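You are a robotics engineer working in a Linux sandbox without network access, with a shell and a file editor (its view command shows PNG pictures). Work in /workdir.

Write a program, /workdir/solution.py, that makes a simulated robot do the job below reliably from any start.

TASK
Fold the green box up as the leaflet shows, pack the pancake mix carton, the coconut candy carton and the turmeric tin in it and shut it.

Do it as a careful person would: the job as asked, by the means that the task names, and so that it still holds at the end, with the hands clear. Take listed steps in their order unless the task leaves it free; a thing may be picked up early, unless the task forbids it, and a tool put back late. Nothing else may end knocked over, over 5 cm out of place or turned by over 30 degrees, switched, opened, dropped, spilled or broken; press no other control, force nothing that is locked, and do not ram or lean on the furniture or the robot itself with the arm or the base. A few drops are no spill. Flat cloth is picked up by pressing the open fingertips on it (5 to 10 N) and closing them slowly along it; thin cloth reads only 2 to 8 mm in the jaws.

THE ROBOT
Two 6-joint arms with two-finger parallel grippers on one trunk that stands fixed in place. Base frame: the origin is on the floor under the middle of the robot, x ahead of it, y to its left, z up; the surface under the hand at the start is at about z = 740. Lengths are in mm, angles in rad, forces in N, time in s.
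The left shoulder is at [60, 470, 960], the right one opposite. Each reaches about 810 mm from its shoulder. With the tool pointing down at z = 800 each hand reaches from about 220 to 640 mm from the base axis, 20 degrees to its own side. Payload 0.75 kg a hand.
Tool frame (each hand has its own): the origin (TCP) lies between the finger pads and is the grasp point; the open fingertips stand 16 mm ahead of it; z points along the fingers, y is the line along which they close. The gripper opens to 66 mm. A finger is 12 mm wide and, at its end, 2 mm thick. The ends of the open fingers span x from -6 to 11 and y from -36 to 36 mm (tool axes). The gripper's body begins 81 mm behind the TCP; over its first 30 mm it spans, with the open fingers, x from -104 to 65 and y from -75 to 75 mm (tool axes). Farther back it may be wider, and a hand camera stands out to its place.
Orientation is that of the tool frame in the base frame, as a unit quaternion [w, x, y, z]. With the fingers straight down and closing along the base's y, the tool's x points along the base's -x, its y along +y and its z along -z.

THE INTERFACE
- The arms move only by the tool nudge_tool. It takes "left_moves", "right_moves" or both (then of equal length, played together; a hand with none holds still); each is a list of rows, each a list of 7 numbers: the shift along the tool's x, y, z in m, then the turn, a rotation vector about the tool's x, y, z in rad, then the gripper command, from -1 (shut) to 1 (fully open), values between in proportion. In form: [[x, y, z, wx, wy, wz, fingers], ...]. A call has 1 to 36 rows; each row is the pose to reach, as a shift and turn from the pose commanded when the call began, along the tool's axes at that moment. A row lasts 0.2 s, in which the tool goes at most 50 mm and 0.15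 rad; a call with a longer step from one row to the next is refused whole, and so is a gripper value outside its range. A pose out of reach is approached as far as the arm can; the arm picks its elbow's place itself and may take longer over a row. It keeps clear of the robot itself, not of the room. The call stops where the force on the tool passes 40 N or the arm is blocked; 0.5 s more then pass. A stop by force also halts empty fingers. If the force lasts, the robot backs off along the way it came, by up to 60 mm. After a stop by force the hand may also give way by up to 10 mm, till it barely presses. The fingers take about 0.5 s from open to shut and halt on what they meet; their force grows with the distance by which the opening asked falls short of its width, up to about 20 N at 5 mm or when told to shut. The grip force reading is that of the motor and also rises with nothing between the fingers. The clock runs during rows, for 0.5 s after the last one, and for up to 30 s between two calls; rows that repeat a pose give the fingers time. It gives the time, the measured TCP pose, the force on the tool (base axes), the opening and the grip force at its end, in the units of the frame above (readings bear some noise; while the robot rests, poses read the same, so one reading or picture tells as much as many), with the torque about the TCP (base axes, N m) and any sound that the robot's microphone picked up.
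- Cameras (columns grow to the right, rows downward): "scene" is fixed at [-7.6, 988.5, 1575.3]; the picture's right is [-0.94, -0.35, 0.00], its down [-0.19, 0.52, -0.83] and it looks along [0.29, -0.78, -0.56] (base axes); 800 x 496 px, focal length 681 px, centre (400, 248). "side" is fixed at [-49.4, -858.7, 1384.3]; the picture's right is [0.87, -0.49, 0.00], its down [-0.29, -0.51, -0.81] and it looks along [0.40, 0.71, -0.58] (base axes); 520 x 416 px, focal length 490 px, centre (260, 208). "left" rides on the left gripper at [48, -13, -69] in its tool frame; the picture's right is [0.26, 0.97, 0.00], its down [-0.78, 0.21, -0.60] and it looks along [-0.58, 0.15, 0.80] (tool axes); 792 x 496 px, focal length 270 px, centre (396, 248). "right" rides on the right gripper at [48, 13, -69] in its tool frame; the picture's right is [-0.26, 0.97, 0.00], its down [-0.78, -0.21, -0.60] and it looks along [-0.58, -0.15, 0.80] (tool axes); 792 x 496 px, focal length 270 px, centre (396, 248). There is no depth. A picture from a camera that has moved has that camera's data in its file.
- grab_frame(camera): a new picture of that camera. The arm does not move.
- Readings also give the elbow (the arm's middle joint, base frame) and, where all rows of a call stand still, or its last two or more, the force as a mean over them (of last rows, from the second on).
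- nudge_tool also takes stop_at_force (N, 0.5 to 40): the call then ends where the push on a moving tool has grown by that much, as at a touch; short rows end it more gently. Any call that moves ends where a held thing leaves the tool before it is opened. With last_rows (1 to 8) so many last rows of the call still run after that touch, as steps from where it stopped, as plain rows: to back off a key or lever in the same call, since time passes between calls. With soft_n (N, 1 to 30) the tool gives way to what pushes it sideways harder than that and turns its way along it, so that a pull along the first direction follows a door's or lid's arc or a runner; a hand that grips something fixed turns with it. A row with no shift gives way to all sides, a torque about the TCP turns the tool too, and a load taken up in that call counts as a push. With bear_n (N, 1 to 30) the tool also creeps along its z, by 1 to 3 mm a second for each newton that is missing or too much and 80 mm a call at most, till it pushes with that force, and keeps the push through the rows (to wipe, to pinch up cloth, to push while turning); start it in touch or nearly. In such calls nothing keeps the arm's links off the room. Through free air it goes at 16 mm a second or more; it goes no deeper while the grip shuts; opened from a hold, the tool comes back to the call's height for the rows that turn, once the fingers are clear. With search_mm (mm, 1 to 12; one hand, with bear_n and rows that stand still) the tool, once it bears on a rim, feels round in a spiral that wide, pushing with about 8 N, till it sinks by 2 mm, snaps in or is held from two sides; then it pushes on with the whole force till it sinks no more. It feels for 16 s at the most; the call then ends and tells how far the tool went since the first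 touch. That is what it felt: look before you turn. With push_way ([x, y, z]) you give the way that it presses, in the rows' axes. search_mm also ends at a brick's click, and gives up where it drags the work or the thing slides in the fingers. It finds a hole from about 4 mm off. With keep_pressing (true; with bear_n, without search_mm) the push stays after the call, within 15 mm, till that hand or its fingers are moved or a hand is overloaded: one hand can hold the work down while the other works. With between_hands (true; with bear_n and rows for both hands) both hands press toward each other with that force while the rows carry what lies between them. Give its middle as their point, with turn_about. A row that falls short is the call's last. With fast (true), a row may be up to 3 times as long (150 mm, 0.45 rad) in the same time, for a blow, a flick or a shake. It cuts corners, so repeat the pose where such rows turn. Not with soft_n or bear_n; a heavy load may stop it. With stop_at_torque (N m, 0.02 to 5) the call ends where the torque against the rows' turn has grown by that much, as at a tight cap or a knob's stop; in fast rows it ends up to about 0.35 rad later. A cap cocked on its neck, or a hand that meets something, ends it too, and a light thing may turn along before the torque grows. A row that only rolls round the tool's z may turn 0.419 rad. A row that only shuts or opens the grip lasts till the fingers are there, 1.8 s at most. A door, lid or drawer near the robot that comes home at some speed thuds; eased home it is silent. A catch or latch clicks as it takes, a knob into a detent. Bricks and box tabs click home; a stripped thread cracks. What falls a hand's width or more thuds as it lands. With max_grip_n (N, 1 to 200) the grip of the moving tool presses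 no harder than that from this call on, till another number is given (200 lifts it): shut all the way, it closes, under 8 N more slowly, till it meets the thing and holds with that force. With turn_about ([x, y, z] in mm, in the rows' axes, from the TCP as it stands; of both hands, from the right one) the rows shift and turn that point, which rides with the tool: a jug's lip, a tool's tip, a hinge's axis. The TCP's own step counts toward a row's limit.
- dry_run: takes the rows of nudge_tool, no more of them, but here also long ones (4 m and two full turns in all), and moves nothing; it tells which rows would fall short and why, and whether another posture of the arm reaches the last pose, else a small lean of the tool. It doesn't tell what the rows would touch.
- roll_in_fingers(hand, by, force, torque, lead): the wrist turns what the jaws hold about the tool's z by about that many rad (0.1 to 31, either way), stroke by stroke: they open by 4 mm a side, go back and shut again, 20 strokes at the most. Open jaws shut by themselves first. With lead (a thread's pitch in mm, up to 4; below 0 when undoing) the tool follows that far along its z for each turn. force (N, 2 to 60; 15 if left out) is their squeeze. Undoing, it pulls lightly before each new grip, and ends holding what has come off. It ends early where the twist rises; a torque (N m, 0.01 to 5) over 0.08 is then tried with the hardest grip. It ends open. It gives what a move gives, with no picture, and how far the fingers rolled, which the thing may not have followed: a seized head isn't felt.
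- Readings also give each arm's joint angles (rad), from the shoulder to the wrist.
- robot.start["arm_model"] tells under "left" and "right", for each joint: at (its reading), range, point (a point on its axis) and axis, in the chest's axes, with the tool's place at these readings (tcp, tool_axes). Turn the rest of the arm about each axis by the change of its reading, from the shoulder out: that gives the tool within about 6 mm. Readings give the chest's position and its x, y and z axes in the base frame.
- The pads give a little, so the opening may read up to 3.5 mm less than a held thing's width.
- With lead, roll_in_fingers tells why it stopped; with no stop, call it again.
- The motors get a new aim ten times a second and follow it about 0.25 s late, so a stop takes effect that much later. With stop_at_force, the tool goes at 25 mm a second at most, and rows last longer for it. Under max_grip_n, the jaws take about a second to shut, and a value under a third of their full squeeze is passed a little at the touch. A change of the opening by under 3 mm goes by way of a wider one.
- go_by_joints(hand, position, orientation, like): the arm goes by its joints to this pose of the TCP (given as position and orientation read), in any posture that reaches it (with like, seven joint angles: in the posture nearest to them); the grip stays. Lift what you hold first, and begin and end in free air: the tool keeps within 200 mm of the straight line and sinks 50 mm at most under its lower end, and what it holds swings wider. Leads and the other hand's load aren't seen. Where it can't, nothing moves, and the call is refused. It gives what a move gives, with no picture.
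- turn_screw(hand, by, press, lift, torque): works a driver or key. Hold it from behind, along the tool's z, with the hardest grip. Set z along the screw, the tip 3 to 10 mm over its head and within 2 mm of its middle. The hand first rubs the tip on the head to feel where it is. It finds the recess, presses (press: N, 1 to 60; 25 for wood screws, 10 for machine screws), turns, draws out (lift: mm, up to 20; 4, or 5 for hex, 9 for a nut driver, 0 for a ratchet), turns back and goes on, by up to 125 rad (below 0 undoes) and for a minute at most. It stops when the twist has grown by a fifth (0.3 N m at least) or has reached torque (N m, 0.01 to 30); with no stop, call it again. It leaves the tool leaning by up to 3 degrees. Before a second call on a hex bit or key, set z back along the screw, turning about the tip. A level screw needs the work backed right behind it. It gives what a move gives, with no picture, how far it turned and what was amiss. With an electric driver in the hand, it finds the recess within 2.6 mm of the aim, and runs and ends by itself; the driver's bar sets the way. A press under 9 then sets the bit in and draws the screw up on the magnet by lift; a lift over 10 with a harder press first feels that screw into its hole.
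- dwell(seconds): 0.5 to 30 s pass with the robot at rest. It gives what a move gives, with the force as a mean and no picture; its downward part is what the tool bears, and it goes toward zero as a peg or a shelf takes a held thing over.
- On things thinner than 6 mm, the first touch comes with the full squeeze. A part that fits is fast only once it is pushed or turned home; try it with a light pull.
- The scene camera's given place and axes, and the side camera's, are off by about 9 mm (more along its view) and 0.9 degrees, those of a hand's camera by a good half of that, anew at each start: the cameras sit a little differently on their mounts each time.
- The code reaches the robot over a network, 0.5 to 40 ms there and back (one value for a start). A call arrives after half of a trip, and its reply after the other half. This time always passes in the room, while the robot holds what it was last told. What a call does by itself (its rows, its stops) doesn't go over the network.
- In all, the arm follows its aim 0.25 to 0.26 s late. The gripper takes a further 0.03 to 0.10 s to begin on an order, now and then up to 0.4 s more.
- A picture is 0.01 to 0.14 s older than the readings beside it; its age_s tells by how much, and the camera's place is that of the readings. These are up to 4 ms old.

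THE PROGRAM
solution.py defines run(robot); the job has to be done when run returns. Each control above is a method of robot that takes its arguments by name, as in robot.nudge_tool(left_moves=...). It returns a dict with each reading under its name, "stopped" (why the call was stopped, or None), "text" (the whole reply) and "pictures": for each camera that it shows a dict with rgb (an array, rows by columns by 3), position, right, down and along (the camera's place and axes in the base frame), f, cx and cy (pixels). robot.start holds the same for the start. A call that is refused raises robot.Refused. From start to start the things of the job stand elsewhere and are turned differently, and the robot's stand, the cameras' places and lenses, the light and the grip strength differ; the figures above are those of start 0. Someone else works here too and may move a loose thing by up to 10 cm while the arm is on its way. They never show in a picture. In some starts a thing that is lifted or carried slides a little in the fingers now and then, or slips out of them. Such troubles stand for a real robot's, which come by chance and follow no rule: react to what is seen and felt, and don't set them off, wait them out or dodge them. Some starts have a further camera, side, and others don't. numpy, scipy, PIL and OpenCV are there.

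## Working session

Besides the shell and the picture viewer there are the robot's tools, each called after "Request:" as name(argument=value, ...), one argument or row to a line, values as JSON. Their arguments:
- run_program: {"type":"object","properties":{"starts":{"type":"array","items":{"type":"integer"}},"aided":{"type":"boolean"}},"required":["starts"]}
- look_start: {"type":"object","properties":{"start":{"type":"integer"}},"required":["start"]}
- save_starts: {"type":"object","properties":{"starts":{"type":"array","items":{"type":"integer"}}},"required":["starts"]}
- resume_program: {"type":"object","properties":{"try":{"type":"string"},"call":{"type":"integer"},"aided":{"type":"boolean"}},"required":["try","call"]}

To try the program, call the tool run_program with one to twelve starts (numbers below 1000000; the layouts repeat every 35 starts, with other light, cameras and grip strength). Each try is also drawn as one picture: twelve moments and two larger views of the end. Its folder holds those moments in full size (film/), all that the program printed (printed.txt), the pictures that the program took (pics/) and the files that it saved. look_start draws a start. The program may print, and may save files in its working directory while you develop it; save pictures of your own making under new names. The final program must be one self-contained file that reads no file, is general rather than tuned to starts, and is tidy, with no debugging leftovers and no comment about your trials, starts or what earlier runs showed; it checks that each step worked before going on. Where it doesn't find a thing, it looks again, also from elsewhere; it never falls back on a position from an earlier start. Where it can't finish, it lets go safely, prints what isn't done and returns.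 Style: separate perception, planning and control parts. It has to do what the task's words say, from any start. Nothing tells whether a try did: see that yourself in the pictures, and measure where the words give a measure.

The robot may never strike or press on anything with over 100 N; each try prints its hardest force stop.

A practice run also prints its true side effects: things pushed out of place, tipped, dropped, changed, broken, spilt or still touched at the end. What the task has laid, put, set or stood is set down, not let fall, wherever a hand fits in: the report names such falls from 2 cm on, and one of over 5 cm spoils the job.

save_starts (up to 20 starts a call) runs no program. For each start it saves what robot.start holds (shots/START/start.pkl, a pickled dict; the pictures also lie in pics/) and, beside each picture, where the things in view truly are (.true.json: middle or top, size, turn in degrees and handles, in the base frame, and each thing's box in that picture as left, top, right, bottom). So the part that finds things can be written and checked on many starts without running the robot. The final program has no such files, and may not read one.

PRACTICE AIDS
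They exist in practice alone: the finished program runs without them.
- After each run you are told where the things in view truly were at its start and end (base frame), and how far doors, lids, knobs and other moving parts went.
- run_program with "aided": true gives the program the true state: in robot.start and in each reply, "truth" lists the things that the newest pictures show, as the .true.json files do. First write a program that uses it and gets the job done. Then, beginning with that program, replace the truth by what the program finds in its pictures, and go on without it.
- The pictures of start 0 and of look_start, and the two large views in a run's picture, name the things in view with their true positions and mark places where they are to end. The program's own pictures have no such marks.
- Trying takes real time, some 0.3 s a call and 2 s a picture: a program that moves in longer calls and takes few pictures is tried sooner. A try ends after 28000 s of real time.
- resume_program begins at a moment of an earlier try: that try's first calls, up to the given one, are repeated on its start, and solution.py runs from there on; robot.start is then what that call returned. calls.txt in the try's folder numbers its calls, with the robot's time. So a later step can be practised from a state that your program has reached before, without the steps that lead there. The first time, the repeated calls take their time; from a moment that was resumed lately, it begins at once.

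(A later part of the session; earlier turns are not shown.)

```bash
cd /workdir; cat src/b_perception.py
```

```text
# =====================================================================================
# PERCEPTION
# =====================================================================================

CELL = 4.0
EDGE_WORTH, PRIOR = 30.0, 200.0
LID_SHAPES = ((0, 4, 52), (12, 10, 52), (23, 15, 52), (32, 20, 56), (42, 20, 62), (46, 32, 62), (52, 45, 62), (90, 80, 95), (90, 90, 90))
GRID = np.stack(np.meshgrid(np.arange(120, 1000, CELL), np.arange(-700, 700, CELL), indexing="ij"), axis=-1)


def ramp(values, low, high):
    return np.clip((values - low) / (high - low), 0, 1)


class View:
    """One picture. A hand's picture knows its joint readings, a fixed camera's may know its true pose."""

    def __init__(self, picture, calibration=None, q=None, mount=None):
        self.calibration, self.q, self.mounted = calibration, q, mount is not None
        self.f, self.centre = picture["f"], np.array([picture["cx"], picture["cy"]]) - 0.5
        self.given = pose(picture["position"], np.array([picture[k] for k in ("right", "down", "along")]).T)
        if self.mounted:
            self.given = mount
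        self.rgb = np.asarray(picture["rgb"])
        smooth = cv2.GaussianBlur(self.rgb.astype(np.float32), (0, 0), 0.7) + 3
        self.red, self.bright, self.greenness, self.yellowness = (image.astype(np.float16) for image in (
            smooth[..., 0], smooth.max(axis=2), np.log(smooth[..., 1] / smooth[..., 0]), np.log(smooth[..., 1] / smooth[..., 2])))
        self.slack = np.zeros(6)
        self.update()

    def update(self):
        """Work the camera's pose out anew from the calibration and this picture's own slack."""
        if self.calibration:
            q = self.q + self.calibration.error(self.q) + self.slack
            self.camera = self.calibration.arm.tool(q) @ self.calibration.camera_in_tool()
        else:
            self.camera = pose(self.given[:3, 3] + self.slack[:3], turn(self.slack[3:]) @ self.given[:3, :3])

    def slack_spread(self):
        if self.calibration:
            return np.array([.002, .002, .003, .004, .004, .005])
        return np.repeat((1.5, 0.0015) if self.mounted else (8.0, 0.012), 3)

    def slack_twists(self):
        """How each slack value moves the camera, as rows of a turn and a shift of the origin."""
        if not self.calibration:
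            return np.array([np.r_[0, 0, 0, e] for e in np.eye(3)]
                            + [np.r_[e, np.cross(self.camera[:3, 3], e)] for e in np.eye(3)])
        arm = self.calibration.arm
        elbow, wrist, axes, _ = arm.links(self.q + self.calibration.error(self.q))
        return np.c_[axes, np.cross([arm.shoulder, arm.shoulder, elbow, wrist, wrist, wrist], axes)]

    def calibration_twists(self):
        joints = self.slack_twists()
        axes = self.calibration.tool(self.q)[:3, :3].T
        return np.vstack([joints, joints * self.calibration.arm.weight_torques(self.q)[:, None],
                          np.c_[np.zeros((3, 3)), axes], np.c_[axes, np.cross(self.camera[:3, 3], axes)]])

    def local(self, points):
        return (np.asarray(points, float) - self.camera[:3, 3]) @ self.camera[:3, :3]

    def project(self, points):
        p = self.local(points)
        return self.centre + self.f * p[..., :2] / np.maximum(p[..., 2:], 5.0)

    def on_plane(self, pixels, z):
        rays = np.c_[(np.asarray(pixels, float) - self.centre) / self.f, np.ones(len(pixels))] @ self.camera[:3, :3].T
        return self.camera[:3, 3] + rays * ((z - self.camera[2, 3]) / np.minimum(rays[:, 2:], -1e-3))

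    @staticmethod
    def sample(image, pixels):
        """An image's values between its pixels; not a number outside it."""
        inside = np.all((pixels >= 0) & (pixels < np.array(image.shape[::-1]) - 1), axis=-1)
        (u, a), (v, b) = (np.divmod(np.where(inside, pixels[..., k], 0), 1) for k in (0, 1))
        u, v = u.astype(int), v.astype(int)
        rows = [(1 - a) * image[v + k, u] + a * image[v + k, u + 1] for k in (0, 1)]
        return np.where(inside, (1 - b) * rows[0] + b * rows[1], np.nan)

    def fill(self, mask, corners, value=1):
        """Draw a flat polygon into a mask, cut off where it passes behind the camera."""
        p, kept = self.local(corners), []
        for a, b in zip(p, np.roll(p, -1, axis=0)):
            if a[2] > 10:
                kept.append(a)
            if (a[2] > 10) != (b[2] > 10):
                kept.append(a + (b - a) * (10 - a[2]) / (b[2] - a[2]))
        if len(kept) > 2:
            kept = np.array(kept)
            pixels = self.centre + self.f * kept[:, :2] / kept[:, 2:]
            cv2.fillPoly(mask, [np.round(pixels * 8).astype(np.int32)], value, shift=3)

    @cached_property
    def kinds(self):
        """How much each pixel looks like each thing, from 0 to 1, with colours judged against the table's."""
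        green, yellow, bright = (image.astype(np.float32) for image in (self.greenness, self.yellowness, self.bright))
        lit = ramp(bright, 45, 70)
        plain = (yellow > 0.3) & (np.abs(green + 0.2) < 0.22) & (lit > 0.9)
        usual = [np.median(image[plain]) if plain.any() else value for image, value in ((green, -0.17), (yellow, 0.8))]
        plain &= (np.abs(green - usual[0]) < 0.08) & (np.abs(yellow / usual[1] - 1) < 0.4)

        def around(image):
            small = cv2.resize(image.astype(np.float32), None, fx=0.125, fy=0.125, interpolation=cv2.INTER_AREA)
            return cv2.resize(cv2.GaussianBlur(small, (0, 0), 6), image.shape[::-1])

        table = [(around(image * plain) + 0.02 * value) / (around(plain) + 0.02) for image, value in zip((green, yellow), usual)]
        hue, depth = green - table[0], yellow / table[1]
        odd = ramp(np.hypot(hue / 0.045, (depth - 1) / 0.35), 0.7, 1.4)
        pale, reddish = ramp(depth, 0.55, 0.35), ramp(green, -0.13, -0.2)
        kinds = {"card": ramp(green, 0.08, 0.2) * ramp(bright, 25, 45),
                 "table": (1 - odd) * lit,
                 "white": pale * (1 - reddish) * ramp(green, 0.1, 0.04) * ramp(bright / np.median(bright[plain]) if plain.any() else lit, 0.45, 0.7),
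                 "pink": ramp(depth, 0.45, 0.3) * reddish * lit,
                 "orange": odd * ramp(depth, 0.3, 0.45) * ramp(hue, 0.03, 0.0) * lit}
        return {kind: mask.astype(np.float16) for kind, mask in kinds.items()}

    @cached_property
    def greens(self):
        """1 on the card, -1 on what is plainly behind it, and 0 on the arms."""
        return self.kinds["card"] - np.maximum(self.kinds["table"], self.kinds["white"])

    def steps(self, pixels, outward):
        """How plainly a face of the card ends at some pixels, against the table, a cut edge or another face."""
        inner, outer = ([self.sample(image, pixels + s * outward) for image in (self.greenness, self.bright, self.yellowness)] for s in (-1, 1))
        step = ramp(np.abs(inner[0] - outer[0]) + 0.8 * np.abs(np.log(inner[1] / outer[1])), 0.06, 0.3)
        beyond = np.maximum(ramp(outer[0], 0.08, 0.2) * ramp(outer[1], 25, 45), ramp(outer[2], 0.2, 0.4) * ramp(outer[1], 40, 60))
        return np.nan_to_num(step * beyond * ramp(inner[0], 0.08, 0.2) * ramp(inner[1], 20, 35))

    def from_above(self, height):
        """Each kind's mask as it would lie on the grid, were all that is seen so high above the table."""
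        points = np.dstack([GRID, np.full(GRID.shape[:2], TABLE_Z + height)])
        pixels = np.where(self.local(points)[..., 2:] > 40, self.project(points), -9).astype(np.float32)
        return {kind: cv2.remap(mask.astype(np.float32), pixels, None, cv2.INTER_LINEAR) for kind, mask in self.kinds.items()}

    def silhouette(self, box):
        mask = np.zeros(self.red.shape, np.uint8)
        for name, frame in box.frames().items():
            self.fill(mask, apply(frame, PANELS[name].corners + Z * CARD / 2))
        return mask


def find_edges(view, box, reach, ignored=()):
    """Match the box's outline with steps from green to table within reach pixels of it.

    Gives the outline's points, their panels, the normals in the picture and the offsets along them.
    """
    names = list(PANELS)
    frames = box.frames()
    low = np.vstack([apply(frames[n], PANELS[n].edge_points) for n in names])
    normal = np.vstack([PANELS[n].edge_normals @ frames[n][:3, :3].T for n in names])
    up = np.vstack([np.tile(frames[n][:3, 2], (len(PANELS[n].edge_points), 1)) for n in names])
    owner = np.concatenate([[i] * len(PANELS[n].edge_points) for i, n in enumerate(names)])
    along = view.project(low + np.cross(up, normal)) - view.project(low)
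    across = np.c_[along[:, 1], -along[:, 0]] / (np.linalg.norm(along, axis=1, keepdims=True) + 1e-9)
    across *= np.sign(np.sum(across * (view.project(low + normal) - view.project(low)), axis=1))[:, None]
    outer = np.sum(across * (view.project(low + CARD * up) - view.project(low)), axis=1) > 0
    points = low + CARD * up * outer[:, None]
    pixels = view.project(points)
    covered = view.silhouette(box).astype(np.float32)
    keep = (view.local(points)[:, 2] > 40) & (view.sample(covered, pixels + 2.5 * across) < 0.3)
    keep &= (view.sample(covered, pixels + 5 * across) < 0.3) & ~np.isin(names, ignored)[owner]
    points, owner, across, pixels = points[keep], owner[keep], across[keep], pixels[keep]
    steps = np.arange(-reach - 3, reach + 3.01, 0.5)
    line = pixels[:, None] + steps[None, :, None] * across[:, None]
    red, green, yellow = (view.sample(image, line) for image in (view.red, view.greenness, view.yellowness))
    fitting = (green[:, :-12] > 0.15) & (green[:, 12:] < 0.05) & (yellow[:, 12:] > 0.2)
    rise = np.nan_to_num(np.where(fitting, red[:, 7:-5] - red[:, 5:-7], 0))
    best = np.clip((rise * (1 - 0.4 * np.abs(steps[6:-6]) / reach)).argmax(axis=1), 1, rise.shape[1] - 2)
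    a, b, c = (rise[np.arange(len(best)), best + k] for k in (-1, 0, 1))
    found = (a > 0) & (c > 0) & (b > 5)
    offset = steps[6:-6][best] + np.clip(0.25 * (a - c) / np.minimum(a - 2 * b + c, -1e-6), -0.5, 0.5)
    return points[found], owner[found], across[found], offset[found]


def fit_box(views, guess, creases=None, shift=5.0, reaches=(12, 8, 5, 3, 3), calibrations=(), ignored=()):
    """Fit the box's place, the given creases (name: spread) and calibrations to the pictures.

    Gives the box, the number of outline points that agree, and how uncertain each crease stays.
    """
    creases = creases or {}
    first_own = 3 + len(creases)
    first_slack = first_own + 18 * len(calibrations)
    spread = np.concatenate([[shift, shift, shift / 150], list(creases.values())]
                            + [c.SPREAD for c in calibrations] + [v.slack_spread() for v in views])
    x = np.concatenate([np.zeros(first_own)] + [c.values for c in calibrations] + [v.slack for v in views])
    moved = np.array([[Box.hangs_on(name, crease) for crease in creases] for name in PANELS], bool)
    box = guess
    for reach in reaches:
        frames, rows, offsets = box.frames(), [], []
        own = [np.r_[0, 0, 0, X], np.r_[0, 0, 0, Y], np.r_[Z, np.cross(box.place[:3, 3], Z)]]
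        for name in creases:
            axis = frames[name][:3, :3] @ PANELS[name].axis
            own.append(np.r_[axis, np.cross(apply(frames[name], PANELS[name].pivot), axis)])
        for i, view in enumerate(views):
            view.update()
            points, owner, across, offset = find_edges(view, box, max(reach // 3, 3) if view.mounted else reach, ignored)
            p = view.local(points)
            pull = (np.c_[across, -np.sum(across * p[:, :2], axis=1) / p[:, 2]] * view.f / p[:, 2:]) @ view.camera[:3, :3].T
            wrench = np.c_[np.cross(points, pull), pull]
            J = np.zeros((len(points), len(x)))
            J[:, :first_own] = wrench @ np.array(own).T
            J[:, 3:first_own] *= moved[owner]
            if view.calibration in calibrations:
                k = first_own + 18 * calibrations.index(view.calibration)
                J[:, k:k + 18] = -wrench @ view.calibration_twists().T
            J[:, first_slack + 6 * i:first_slack + 6 * i + 6] = -wrench @ view.slack_twists().T
            rows.append(J)
            offsets.append(offset)
        J, offset = np.vstack(rows), np.concatenate(offsets)
        step = np.zeros(len(x))
        for scale in np.array([0.5, 0.3, 0.2, 0.15]) * reach:
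            weight = 1 / (1 + ((offset - J @ step) / scale) ** 2) / max(1.5, scale) ** 2
            information = J.T @ (J * weight[:, None]) + np.diag(spread**-2.0)
            step = np.linalg.solve(information, J.T @ (weight * offset) - x / spread**2)
        x = x + step
        place = on_table(*(guess.place[:2, 3] + x[:2]), yaw_of(guess.place) + x[2])
        box = Box(place, guess.angles | {n: guess.angles[n] + x[3 + k] for k, n in enumerate(creases)})
        for k, calibration in enumerate(calibrations):
            calibration.values = x[first_own + 18 * k:first_own + 18 * k + 18]
        for i, view in enumerate(views):
            view.slack = x[first_slack + 6 * i:first_slack + 6 * i + 6]
            view.update()
    doubt = np.sqrt(np.diag(np.linalg.inv(information)))
    agreeing = int(np.sum(np.abs(offset - J @ step) < 1.0))
    return box, agreeing, dict(zip(["x", "y", "yaw", *creases], doubt))


def crossings(view, points, frames):
    """Whether some panels, given with their frames, hide each point, and whether they lie behind it."""
    hidden, backed = np.zeros((2, *points.shape[:-1]), bool)
    for name, frame in frames.items():
        eye, rays = apply(inverse(frame), view.camera[:3, 3]), (points - view.camera[:3, 3]) @ frame[:3, :3]
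        share = (CARD / 2 - eye[2]) / (rays[..., 2] + 1e-9)
        hit = (share > 0) & PANELS[name].holds(eye + share[..., None] * rays)
        hidden |= hit & (share < 0.985)
        backed |= hit
    return hidden, backed


def crease_evidence(view, box, crease, names, angles, blur):
    """How well a picture bears out each of some angles of a crease, judged by the named panels that hang on it.

    Their faces should cover green that nothing else explains, and their cut edges lie on steps within blur mm.
    """
    frames, panel = box.frames(), PANELS[crease]
    still = {n: T for n, T in frames.items() if not Box.hangs_on(n, crease)}
    motions = np.array([frames[crease] @ about(panel.pivot, panel.axis * (a - box.angles[crease])) @ inverse(frames[crease]) for a in angles])
    eye, score = view.camera[:3, 3], np.zeros(len(angles))
    for name in names:
        T = motions @ frames[name]
        turned, up = T[:, :3, :3].transpose(0, 2, 1), T[:, None, :3, 2]
        face = PANELS[name].face_points @ turned + T[:, None, :3, 3]
        rays, depth = face - eye, view.local(face)[..., 2]
        facing = np.abs(np.sum(rays * up, axis=2)) / np.linalg.norm(rays, axis=2)
        green = np.nan_to_num(view.sample(view.greens, view.project(face)))
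        score += 49 * np.sum(green * facing * (depth > 40) * ~crossings(view, face, still)[1], axis=1)

        points, normals = CUT_EDGES[name]
        edge, normals = (points + Z * CARD / 2) @ turned + T[:, None, :3, 3], normals @ turned
        edge += up * CARD / 2 * np.sign(np.sum((eye - edge) * up, axis=2, keepdims=True))
        pixels, depth = view.project(edge), view.local(edge)[..., 2]
        along = view.project(edge + np.cross(up, normals)) - pixels
        length = np.linalg.norm(along, axis=2) + 1e-9
        across = along[..., ::-1] * (1, -1) / length[..., None]
        across *= np.sign(np.sum(across * (view.project(edge + normals) - pixels), axis=2, keepdims=True))
        scale = view.f / np.maximum(depth, 40)
        offsets = np.linspace(-1, 1, 7)[:, None, None]
        line = pixels + (offsets * (blur * scale + 0.7))[..., None] * across
        step = view.steps(line, across * (1 + 0.25 * scale[..., None])) * (1 - 0.5 * offsets**2)
        plain = np.abs(np.nan_to_num(view.sample(view.greens, line))).mean(axis=0)
        seen = (depth > 40) & ~crossings(view, edge, still)[0]
        score += EDGE_WORTH * np.sum((step.max(axis=0) - 0.35 * plain) * np.minimum(length / scale, 1) * seen, axis=1)
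        score -= 300 * np.maximum(TABLE_Z - 2 - edge[..., 2].min(axis=1), 0)
    return score


def search_creases(views, box, creases):
    """The box with some creases, each given with the lowest and highest degrees, as the pictures show them."""
    def scores(box, crease, names, angles, blur):
        away = np.minimum(np.abs(angles - expected.angles[crease]) / rad(25), 1)
        return sum(crease_evidence(view, box, crease, names, angles, blur) for view in views) - PRIOR * away

    def search(box, pending):
        if not pending:
            return box
        crease, below = pending[0], [n for n in pending[1:] if Box.hangs_on(n, pending[0])]
        own = [n for n in family(crease) if not any(Box.hangs_on(n, b) for b in below)]
        step = 1.0 if crease in ("back", "lid") else 3.0
        angles = rad(np.arange(creases[crease][0], creases[crease][1] + 0.1, step))
        likely = np.argsort(-scores(box, crease, own, angles, 2.5))[:8 if below else 2]
        options = [search(box.folded({crease: angles[k]}), below) for k in likely]
        fine = rad(np.linspace(-step, step, 7))
        results = [scores(option, crease, family(crease), option.angles[crease] + fine, 1.5) for option in options]
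        option, result = max(zip(options, results), key=lambda pair: pair[1].max())
        angle = option.angles[crease] + np.average(fine, weights=np.exp((result - result.max()) / 60))
        return search(option.folded({crease: angle}), [n for n in pending[1:] if n not in below])

    expected = box
    return search(box, [name for name in PANELS if name in creases])


def misfit(views, box):
    """How much of the box's silhouette the pictures show as bare table."""
    table = card = 1e-3
    for view in views:
        inside = cv2.erode(view.silhouette(box), np.ones((5, 5), np.uint8)) > 0
        weight = 12 if view.mounted else 1
        table += weight * view.kinds["table"][inside].sum(dtype=float)
        card += weight * view.kinds["card"][inside].sum(dtype=float)
    return table / (table + card)


def green_cover(views, box):
    """How much green, less bare table, the box's silhouette covers."""
    return sum(view.greens[view.silhouette(box) > 0].sum(dtype=float) * (12 if view.mounted else 1) for view in views)


def search_place(views, box):
    """The box slid and turned till its silhouette covers the most green."""
    def moved(values):
        return Box(on_table(*(box.place[:2, 3] + values[:2]), yaw_of(box.place) + values[2] / 200), box.angles)

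    simplex = np.vstack([np.zeros(3), 40 * np.eye(3)])
    return moved(minimize(lambda values: -green_cover(views, moved(values)), simplex[0], method="Nelder-Mead",
                          options={"initial_simplex": simplex, "xatol": 2, "fatol": 1e9}).x)


def search_lid(views, box):
    """The box with its back wall, lid and flap in that one of their resting shapes which the pictures bear out best."""
    def best_shape(box):
        shapes = (box.folded(dict(zip(("back", "lid", "flap"), rad(shape)))) for shape in LID_SHAPES)
        return max(shapes, key=lambda shape: green_cover(views, shape))

    return best_shape(search_place(views, best_shape(box)))


def track_box(views, guess, creases, shift):
    """The box near a guess, of which the given creases may be anywhere within their ranges of degrees."""
    loose = [name for crease in creases for name in family(crease)]
    box, _, _ = fit_box(views, guess, shift=shift, reaches=(3 * shift, 2 * shift, 9, 5, 3), ignored=loose)
    if creases:
        box = search_creases(views, box, creases)
        box, _, _ = fit_box(views, box, dict.fromkeys(creases, rad(2)), shift=3, reaches=(8, 5, 3))
    return box


def stencil(outlines, yaw, reach):
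    """Flat outlines, turned about their origin, on a patch of the grid that reaches so far to each side."""
    half = int(reach / CELL)
    patch = np.zeros((2 * half + 1,) * 2, np.uint8)
    for outline in outlines:
        cells = (np.asarray(outline, float)[:, :2] @ turn(Z * yaw)[:2, :2].T / CELL + half)[:, ::-1]
        cv2.fillPoly(patch, [np.round(cells * 8).astype(np.int32)], 1, shift=3)
    return patch.astype(np.float32)


def rectangle(x0, x1, y0, y1):
    return [(x0, y0), (x1, y0), (x1, y1), (x0, y1)]


def best_match(layers, yaws, reach):
    """Where some outlines, each laid on its own map, cover the most. Gives the mean cover and the place."""
    best = (-np.inf, None)
    for yaw in yaws:
        score = 0
        for outlines, image in layers:
            patch = stencil(outlines, yaw, reach)
            score = score + cv2.filter2D(image, -1, patch / patch.sum(), borderType=cv2.BORDER_CONSTANT)
        cell = np.unravel_index(score.argmax(), score.shape)
        if score[cell] > best[0]:
            best = (score[cell], on_table(*GRID[cell], yaw))
    return best


def overview(views, height=0.0):
    """On the grid, the share of each kind among all that the pictures show there."""
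    seen = Counter()
    for view in views:
        seen.update(view.from_above(height))
    return {kind: share / (sum(seen.values()) + 0.3) for kind, share in seen.items()}


def find_blank(views):
    """The flat blank's rough place, or None."""
    outlines = [panel.corners for panel in PANELS.values()]
    seen = overview(views)
    layers = [(outlines, seen["card"] - seen["table"])]
    _, place = best_match(layers, rad(np.arange(104, 257, 8)), 390)
    cover, place = best_match(layers, yaw_of(place) + rad(np.arange(-6, 7, 1.5)), 390)
    return place if cover > 0.4 else None


def find_table_edge(views):
    """How near to the robot the table is seen to come."""
    share = overview(views)["table"][:, np.abs(GRID[0, :, 1]) < 550]
    enough = np.percentile(share, 75, axis=1) > 0.5
    return GRID[np.argmax(np.convolve(enough, np.ones(5))[4:] == 5), 0, 0]


def find_leaflet(views):
    """The middle of the leaflet's foot, with x pointing away from the robot, or None."""
    white, table = map(overview(views).get, ("white", "table"))
    layers = [([rectangle(0, 20, -210, 210)], white - table), ([rectangle(-20, 0, -210, 210)], table - white),
              ([rectangle(-4, 12, s * 214, s * 250) for s in (1, -1)], table - white)]
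    cover, place = best_match(layers, rad(np.arange(-45, 46, 3)), 260)
    return place if cover > 1.2 else None


def find_table(views):
    """The cells of the grid that belong to the table, with those under the things on it."""
    seen = (sum(map(overview(views).get, ("table", "card"))) > 0.4).astype(np.uint8)
    seen = cv2.morphologyEx(seen, cv2.MORPH_OPEN, np.ones((3, 3), np.uint8))
    return cv2.morphologyEx(seen, cv2.MORPH_CLOSE, cv2.getStructuringElement(cv2.MORPH_ELLIPSE, (31, 31))) > 0


def find_good(views, name, cells):
    """A good's rough place on some cells of the grid, or None."""
    good = GOODS[name]
    seen = overview(views, 0.8 * good.size[2])
    own, table = seen[good.kind] * cells, seen["table"] + seen["card"]
    x, y = good.size[:2] / 2 + 10
    rim = [rectangle(s * x, s * (x + 14), -y, y) for s in (1, -1)] + [rectangle(-x, x, s * y, s * (y + 14)) for s in (1, -1)]
    layers = [([good.foot], 2 * own - table), (rim, 0.7 * table - 1.5 * own)]
    cover, place = best_match(layers, [0.0] if good.round else rad(np.arange(0, 180, 7.5)), 100)
    print("  found", name[:7], round(cover, 2), np.round(place[:2, 3]))  # DEBUG
    return place if cover > 1.0 else None


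def fit_good(views, name, guess, height=0.0):
    """A good's place from its outline in the pictures, and how sharply that outline shows, from 0 to 1."""
    good = GOODS[name]
    corners = np.vstack([good.foot + Z * height, good.foot + Z * (height + good.size[2])])

    def contrast(values, spread):
        place, steps = on_table(*values[:2], values[2] / 40), []
        for view in views:
            points = apply(place, corners)
            if view.local(points)[:, 2].min() < 30:
                continue
            hull = cv2.convexHull(view.project(points).astype(np.float32))[:, 0]
            sides = np.roll(hull, -1, axis=0) - hull
            share = np.linspace(0.05, 0.95, 2 if good.round else 10)[:, None, None]
            outward = spread * view.f / np.linalg.norm(view.local(place[:3, 3])) * sides[:, ::-1] * (1, -1)
            outward /= np.linalg.norm(sides, axis=1, keepdims=True) + 1e-6
            step = sum(s * view.sample(view.kinds[good.kind], hull + share * sides - s * k * outward)
                       for s in (1, -1) for k in (0.33, 0.67, 1)) / 3
            steps.append(np.average(np.nan_to_num(step).mean(axis=0), weights=np.linalg.norm(sides, axis=1)))
        return -np.sum(np.square(np.maximum(steps, 0)))

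    values = np.array([*guess[:2, 3], 40 * yaw_of(guess)])
    for spread in (16, 7, 3):
        simplex = values + np.vstack([np.zeros(3), spread * 0.7 * np.eye(3)])
        result = minimize(contrast, values, (spread,), "Nelder-Mead", options={"initial_simplex": simplex, "xatol": 0.2, "fatol": 1e-3})
        values = result.x
    return pose(Z * height) @ on_table(*values[:2], values[2] / 40), np.sqrt(-result.fun / len(views))
```

```bash
cd /workdir; sed -n 268,575p src/e_job.py
```

```text
        hands.settle("right")
        hands.set_grip("right", [0.0] * 3, 200)
        print(" pinched", name, hold, hands["right"].width, short(true_box(hands)))  # DEBUG
        hands.move({"right": pinching_ways(self.box, name, *hold, np.linspace(first, (final, lid), 14))}, step=25, free=False)
        hands.dwell(2.5)
        print(" turned", hands["right"].width, hands["right"].force, short(true_box(hands)), np.round(true_box(hands).place[:2, 3]))  # DEBUG
        back = pinching_ways(self.box, name, *hold, np.linspace((final, lid), (final / 2, max(lid, 6)), 6))
        free = Way(back[-1].T, 30.0)
        hands.move({"right": back + [free, free, free.shifted(-(95 if "wing" in name else 55) * free.T[:3, 2])]}, step=20, free=False)
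        self.expect(name, 0.6 * final - 6, 0, 90)
        self.expect("lid", max(lid, 12), 0, 45)

    def catch_edge(self, worker, stance, force):
        """Set the outer fingertip on the table beside a flat edge and shut it softly against that. Gives its height."""
        hands, hand = self.hands, self.hands[worker]
        hands.move({worker: [stance.way(stance.OUTER, stance.length + 9, 9, SCOOP)]}, max_grip_n=200)
        hands.settle(worker)
        way = stance.way(stance.OUTER, stance.length + 5, -CARD / 2, SCOOP)
        self.touch_down(worker, way)
        height = stance.place(hand.pose, stance.OUTER)[1]
        if height < -6:  # The edge overhangs the table, and the inner fingertip has met the card.
            hands.move({worker: [way.shifted((height + 9) * Z)]}, free=False)
            hands.settle(worker)
        give = stance.across(hand.give(way.at, stance.frame[:3, 0] * (force + 4)))
        sink, T = max((5 + give[0]) * np.sin(rad(-SCOOP)) + give[1], 0) + 1, hand.goal
        ways = [Way(pose(-Z * sink * share) @ T, width) for share, width in ((0.3, OPEN), (0.55, 56), (0.8, 46), (1, 34), (1, 0), (1, 0), (1, 0))]
        hands.move({worker: ways}, step=50, free=False, max_grip_n=force)
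        self.tipnote("caught", worker, stance)  # DEBUG
        return max(stance.place(hand.pose, stance.OUTER, hand.width)[1], -1) - np.sin(rad(-SCOOP)) * (OPEN - hand.width) / 2

    def lever_side(self, worker, stance):
        """Crease a flat side by one of its ears, which is far easier to lift, so that it stays off the table."""
        hands, hand = self.hands, self.hands[worker]
        low = self.catch_edge(worker, stance, 6)
        hand.restart_from(levering_ways(stance, low - 7, [(0, 0)])[0])
        ways = [levering_ways(stance, low - slack, [(0, 0)])[0] for slack in (5, 3.5, 2, 1)]
        deep = self.angle(stance.ear) > 7
        ways += levering_ways(stance, low, LEVER_STEPS if deep else LEVER_STEPS[:7])
        hands.move({worker: ways}, step=20, free=False, slew=0.010, max_grip_n=6)
        self.tipnote("levered", worker, stance)  # DEBUG
        self.expect(stance.name, 15 if deep else 1, 0, 36)
        self.expect(stance.ear, 27 if deep else 13, -3, 60)
        self.let_panel_go(worker, stance)

    def lift_by_tip(self, worker, stance):
        """Crease a flat panel that bends easily by friction on its edge, so that it stays off the table."""
        hands, hand = self.hands, self.hands[worker]
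        low = self.catch_edge(worker, stance, 6)
        hand.restart_from(holding_way(stance, 0, low - 7, 4))
        ways = [holding_way(stance, 0, low - slack, 4) for slack in (5, 3.5, 2, 1)]
        ways += [holding_way(stance, a, polar(stance.length, a)[1] + low, 4) for a in 56 * np.linspace(0.08, 1, 12) ** 1.5]
        hands.move({worker: ways}, step=20, free=False, slew=0.010, max_grip_n=6)
        self.tipnote("tipped", worker, stance)  # DEBUG
        self.expect("top", 13, 0, 39)
        self.expect("inner", 4)
        self.let_panel_go(worker, stance)

    def let_panel_go(self, worker, stance):
        hand = self.hands[worker]
        outs = stance.place(hand.pose, stance.OUTER, hand.width)[0] + 20, stance.length + 9
        self.hands.set_grip(worker, [OPEN], 200)
        self.hands.move({worker: [stance.way(stance.OUTER, out, 66, SCOOP) for out in outs]}, step=12, free=False)

    def lift_panel(self, worker, stance):
        """Get a fingertip well under a raised edge and carry it on till it stands steeply."""
        hands, hand, angle = self.hands, self.hands[worker], self.angle(stance.name)
        out, up = stance.edge(angle)
        low = max(up - 11, 1.5)
        hands.move({worker: [stance.way(stance.OUTER, out + beside, height, SCOOP) for beside, height in ((12, 62), (10, low + 8), (5, low))]},
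                   step=12, free=False, max_grip_n=200)
        hands.set_grip(worker, [0.0] * 5, 6)
        self.tipnote("deep", worker, stance)  # DEBUG
        ways = [holding_way(stance, a, stance.edge(a)[1] + max(low - up, -9), 4) for a in np.linspace(angle, 66, 10)]
        hands.move({worker: ways}, step=20, free=False, slew=0.010, max_grip_n=7)
        self.tipnote("raised", worker, stance)  # DEBUG

    def tipnote(self, tag, worker, stance):  # DEBUG
        b = true_box(self.hands); stance = stance.on(b)  # DEBUG
        print(" ", tag, np.round(b.place[:2, 3]), round(np.degrees(yaw_of(b.place))), short(b, 0.01), "tip", np.round(stance.place(self.hands[worker].pose, 1, self.hands[worker].width), 1), "w%.0f" % self.hands[worker].width, np.round(stance.across(self.hands[worker].force)), np.round(self.hands[other(worker)].force))  # DEBUG

    def get_behind(self, worker, stance):
        """Lift a panel till it is seen to lean on the fingertip. Gives the stance as the box then lies."""
        name, least = stance.name, 6
        self.locate()
        for _ in range(10):
            self.keep_pressing()
            stance, rest, front = stance.on(self.box), self.angle(name), self.angle("front")
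            if rest > 52:
                out, up = stance.edge(min(rest, 85))
                self.hands.move({worker: [stance.way(stance.OUTER, out + 14, up + rise, SCOOP) for rise in (15, -12)]}, step=12, free=False)
                return stance
            if rest >= least:
                self.lift_panel(worker, stance)
                if name == "top":
                    self.expect("front", 23)
                self.expect(name, 48 if name == "top" else 77, 0, 93)
                self.locate()
                if self.angle(name) > (32 if name == "top" else 55):
                    return stance.on(self.box)
                self.let_panel_go(worker, stance)
                if name == "top":
                    self.expect("front", front, 0, 30)
                self.expect(name, rest, 0, 60)
                least = min(rest + 3, 13)
            elif "side" in name:
                self.lever_side(worker, ear_stance(self.box, stance))
                least = 6
            elif name == "top":
                self.lift_by_tip(worker, stance)
                least = 6
            else:
                break
            self.inspect(worker, stance)
        raise Failed(f"the {name} could not be lifted")

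    def press_over(self, worker, stance, final):
        """Push a standing panel over and bear down on it. Gives whether it got to about so many degrees."""
        hands, hand, radius = self.hands, self.hands[worker], stance.length - 10

        def tip():
            return stance.place(hand.pose, stance.OUTER, hand.width)

        ways = over_ways(stance, np.linspace(88, 132, 6))
        hands.move({worker: ways}, step=6, free=False, max_grip_n=200)
        self.report("over", worker, stance)  # DEBUG
        aim, goal = polar(radius, 132, CARD / 2), polar(radius, final, CARD / 2)
        aim += (aim - tip()).clip(-5, 5) * (1, 0)
        give = stance.across(hand.give(ways[-1].at, stance.frame[:3, [0, 2]] @ polar(1, 234)))
        slant = np.array([-np.clip(give[0] / give[1], 0.45, 0.9), -1])
        for _ in range(8):
            miss = tip()[1] - goal[1]
            if miss < 1:
                break
            aim += np.clip(min(0.7 * miss + 1.5, (30 - np.linalg.norm(hand.force)) / 2), 0, 10) * slant
            hands.move({worker: [stance.way(stance.OUTER, *aim, SCOOP / 2, AJAR, (-3, -5))] * 6}, step=3, free=False)
            self.report("down", worker, stance)  # DEBUG
        return tip()[1] - goal[1] < 3.5

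    def push_over(self, worker, stance, final, hold):
        """Fold a raised panel over to some degrees, and hold it there."""
        hands, finger, radius = self.hands, stance.OUTER, stance.length - 10
        hands[worker].grip = hands[worker].width
        if "side" in stance.name:
            hands.move({worker: sweeping_ways(stance, np.linspace(0, 90, 7))}, step=20, free=False, max_grip_n=200)
            hands.dwell(1)
            self.tipnote("swept", worker, stance)  # DEBUG
            hands.move({worker: sweeping_ways(stance, np.linspace(75, 0, 6))}, step=20, free=False)
            self.tipnote("back", worker, stance)  # DEBUG
        for tries_left in (2, 1, 0):
            if self.press_over(worker, stance, final) or not tries_left:
                break
            hands.move({worker: over_ways(stance, (125, 105, 88))}, step=10, free=False)
        hands.dwell(hold)
        self.report("held", worker, stance)  # DEBUG
        ways = [stance.way(finger, *polar(radius - 3, a, 6), SCOOP / 2, AJAR) for a in np.linspace(final - 15, 0.6 * final, 3)]
        out = polar(stance.length, 0.6 * final - 8)[0] + 10
        ways += [stance.way(finger, out, up, SCOOP / 2, AJAR) for up in (radius, stance.length + 25)]
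        hands.move({worker: ways}, step=12, free=False)
        self.report("done", worker, stance)  # DEBUG

    def fold_over(self, name, final, hold):
        """Crease a panel so far over that it springs back to about upright."""
        worker, stance, pin = plan_fold(self.arms, self.box.folded({"back": 0, "lid": 0}), name, final, self.obstacles())
        print("==", name, worker, stance.along, stance.lean, stance.flip, "pin", np.round(apply(inverse(stance.frame) @ pin.T, pin.at)), np.round(pin.T[:3, 2], 2))  # DEBUG
        self.park(other(worker))
        self.go(worker, stance.way(stance.OUTER, stance.length + 8, 70 if "side" in name else 90, SCOOP))
        self.press({other(worker): pin}, 22, 35 if "side" in name else 60)
        if "wing" in name:
            self.expect("lid", 0)
        self.push_over(worker, self.get_behind(worker, stance), final, hold)
        self.expect(name, 0.6 * final - 5, 30, 111)
        if "side" in name:
            self.expect(name.replace("side", "front ear"), -21)
            self.expect(name.replace("side", "back ear"), -21)
        self.locate()
        self.let_up(other(worker))
        if "wing" in name:
            self.expect("lid", 7, 0, 20)
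            self.locate()

    def turn_ear(self, worker, name, hold, final):
        """Pinch an ear and turn it about its crease to some degrees."""
        hands, angle = self.hands, self.angle(name)
        self.go(worker, ear_ways(self.box, name, *hold, [angle], OPEN)[0].shifted(55 * Z))
        self.expect(name, angle, angle - 30, angle + 30)
        self.locate()
        angle = self.angle(name)
        start = ear_ways(self.box, name, *hold, [angle], 30.0)[0]
        hands.move({worker: [start.shifted(35 * Z), start]}, step=12)
        hands.settle(worker)
        first = max(angle, EAR_GRIPPED)
        hands.move({worker: ear_ways(self.box, name, *hold, np.linspace(angle, first + 0.1, 4), 18.0)}, step=10, free=False)
        hands.set_grip(worker, [0.0] * 5, 10)
        there = ear_ways(self.box, name, *hold, np.linspace(first, final, 20))
        hands.move({worker: there}, step=25, free=False)
        hands.dwell(2.5)
        print(name, hold, "pushed", np.degrees(true_box(hands).angles[name]).round(), np.degrees(true_box(hands).angles[PANELS[name].parent]).round(), hands[worker].force, hands[worker].width, apart(hands[worker].pose, there[-1].T))  # DEBUG
        back = ear_ways(self.box, name, *hold, [-90, *np.linspace(final, 90, 7)])[2:]
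        free = Way(back[-1].T, 24.0)
        hands.move({worker: back + [free, free, free, free.shifted(25 * Z), Way(free.shifted(55 * Z).T, OPEN)]},
                   step=25, free=False, max_grip_n=200)
        self.expect(name, 88, -45, 108)
        self.locate()

    def fold_ears(self, end, final):
        worker, holds, pin = plan_ears(self.arms, self.box, end, self.obstacles())
        self.park(worker)
        self.press({other(worker): pin}, 15)
        for name, hold in holds.items():
            if self.angle(name) < EAR_FOLDED:
                self.turn_ear(worker, name, hold, final)
        self.let_up(other(worker))

    def curl_inner_wall(self, stance):
        """Crease the inner wall till its edge stands well off the table."""
        inner = Stance(self.box, "top", 0, stance.lean, stance.flip)
        self.go("left", inner.way(inner.OUTER, inner.length + 8, inner.length + 10, SCOOP))
        inner = self.get_behind("left", inner)
        self.hands["left"].grip = self.hands["left"].width
        ways = [inner.way(inner.OUTER, out, 45, SCOOP, 40.0, (-4, 0)) for out in (16, 6, 35, 64)]
        self.hands.move({"left": ways[:2]}, step=6, free=False, max_grip_n=200)
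        self.report("curled", "left", inner)  # DEBUG
        self.hands.move({"left": [way.shifted(0 * Z) for way in ways[2:]] + [ways[-1].shifted(25 * Z)]}, step=10, free=False)
        self.expect("inner", 6)
        self.expect("top", 17, 0, 60)
        self.expect("front", 20, 0, 45)
        self.inspect("left", stance)

    def fold_front(self):
        hands = self.hands
        stance, pin = plan_front(self.arms, self.box, self.obstacles())
        print("== front", stance.lean, stance.flip, "pin", np.round(apply(inverse(self.box.place) @ pin.T, pin.at)), np.round(pin.T[:3, 2], 2))  # DEBUG
        self.park("left")
        self.press({"right": pin}, 22)
        if self.angle("front") < 70:
            hands.heard = ""
        rolled = self.angle("front") > 35
        if not rolled:
            self.curl_inner_wall(stance)
        stance = stance.on(self.box)
        ways = rolling_ways(stance, self.angle("front"), 100 if rolled else min(self.angle("top"), 75))
        self.go("left", ways[0].shifted(-25 * ways[0].T[:3, 2] + 20 * Z))
        hands.move({"left": ways[:1]}, step=10)
        for way in ways[1:]:
            hands.move({"left": [way]}, step=6, free=False)
            b = true_box(hands, True); print("inner", np.round(stance.on(b).place(hands["left"].pose, -1, hands["left"].width)), "w%.0f" % hands["left"].width, "F", np.round(stance.across(hands["left"].force)), [round(np.degrees(b.angles[n])) for n in ("front", "top", "inner", "near side", "far side", "near front ear", "far front ear")], np.round(b.place[:2, 3]))  # DEBUG
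        for name, degrees in (("front", 45), ("top", 55), ("inner", 45)):
            self.expect(name, degrees)
        self.fix_tabs(stance)
        self.expect("front", 90, 39, 93)
        self.expect("top", 90)
        self.expect("inner", 90)
        self.locate()
        self.let_up("right")

    def snap_tabs(self, stance):
        """Pinch the double wall low down, ease it upward till the tabs ride over the floor, and push them into their slots."""
        hands, hand = self.hands, self.hands["left"]

        def pinch(up, width, push=(0, 0)):
            return stance.way(stance.MIDDLE, -5 - width / 7, up, 0, width, push)

        for up in (13, 17, 21, 24, 27, 30) * 2:
            if up == 13:
                hands.move({"left": [pinch(25, 28), pinch(8, 28)] + [pinch(8, 0)] * 5}, step=3, free=False, max_grip_n=200)
            hands.move({"left": [pinch(up, 0, (4 * (up > 17), 0))] * 4}, step=3, free=False)
            print("snap", up, hand.width, np.round(stance.place(hand.pose, 0)), np.round(stance.across(hand.force)))  # DEBUG
            if hand.width < 12.5:
                break
        else:
            raise Failed("the inner wall is stuck on the floor")
        up = min(up - 2, stance.place(hand.pose, stance.MIDDLE)[1] + 4)
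        for push in (14, 22, 29):
            if hand.force[2] < 25:
                hands.move({"left": [pinch(up, 0, (0, -push))] * 6}, free=False)
                print("pushed", hand.force, short(true_box(hands))[:32])  # DEBUG
        hands.move({"left": [pinch(up, width) for width in (0, 14, 20, 30)]}, free=False)

    def fix_tabs(self, stance):
        """Work the inner wall's tabs into their slots, till both are heard to click home."""
        for _ in range(4):
            self.snap_tabs(stance)
            self.let_up("left", height=55)
            self.press({"left": wall_hold(self.box, 0, 0.0, True)}, 27)
            self.hands.dwell(2)
            print("seated", short(true_box(self.hands))[:32])  # DEBUG
            self.let_up("left")
            if self.hands.heard.count("click") >= 2:
                return
            self.go("left", stance.way(stance.MIDDLE, -14, 75, 0, 44.0))
            self.hands.move({"left": [stance.way(stance.MIDDLE, -14, 35, 0, 44.0)]}, step=10, free=False)
        raise Failed("the tabs did not click home")

    def spot_good(self, worker, name):
        """Measure a good's place with one hand's camera. Gives whether it plainly lies about where it was thought."""
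        view, guess = self.hands.look(worker), self.places[name]
        place, sharpness = fit_good([view], name, guess, guess[2, 3] - TABLE_Z)
        print("  spot", name[:7], np.round(place[:2, 3] - guess[:2, 3]), round(sharpness, 2))  # DEBUG
        self.keep("spot", [view], (name, guess))  # DEBUG
        if sharpness < GOODS[name].plain or apart(place, guess)[0] > 25:
            return False
        self.places[name] = pose(place[:3, 3], guess[:3, :3]) if GOODS[name].round else place
        return True

    def fetch(self, name):
        """Slide a good that lies too far off toward the robot."""
        obstacles = np.vstack([self.obstacles(name), card_balls(self.box, PANELS)])
        worker, way, shift = plan_fetch(self.arms, name, self.places[name], obstacles)
```

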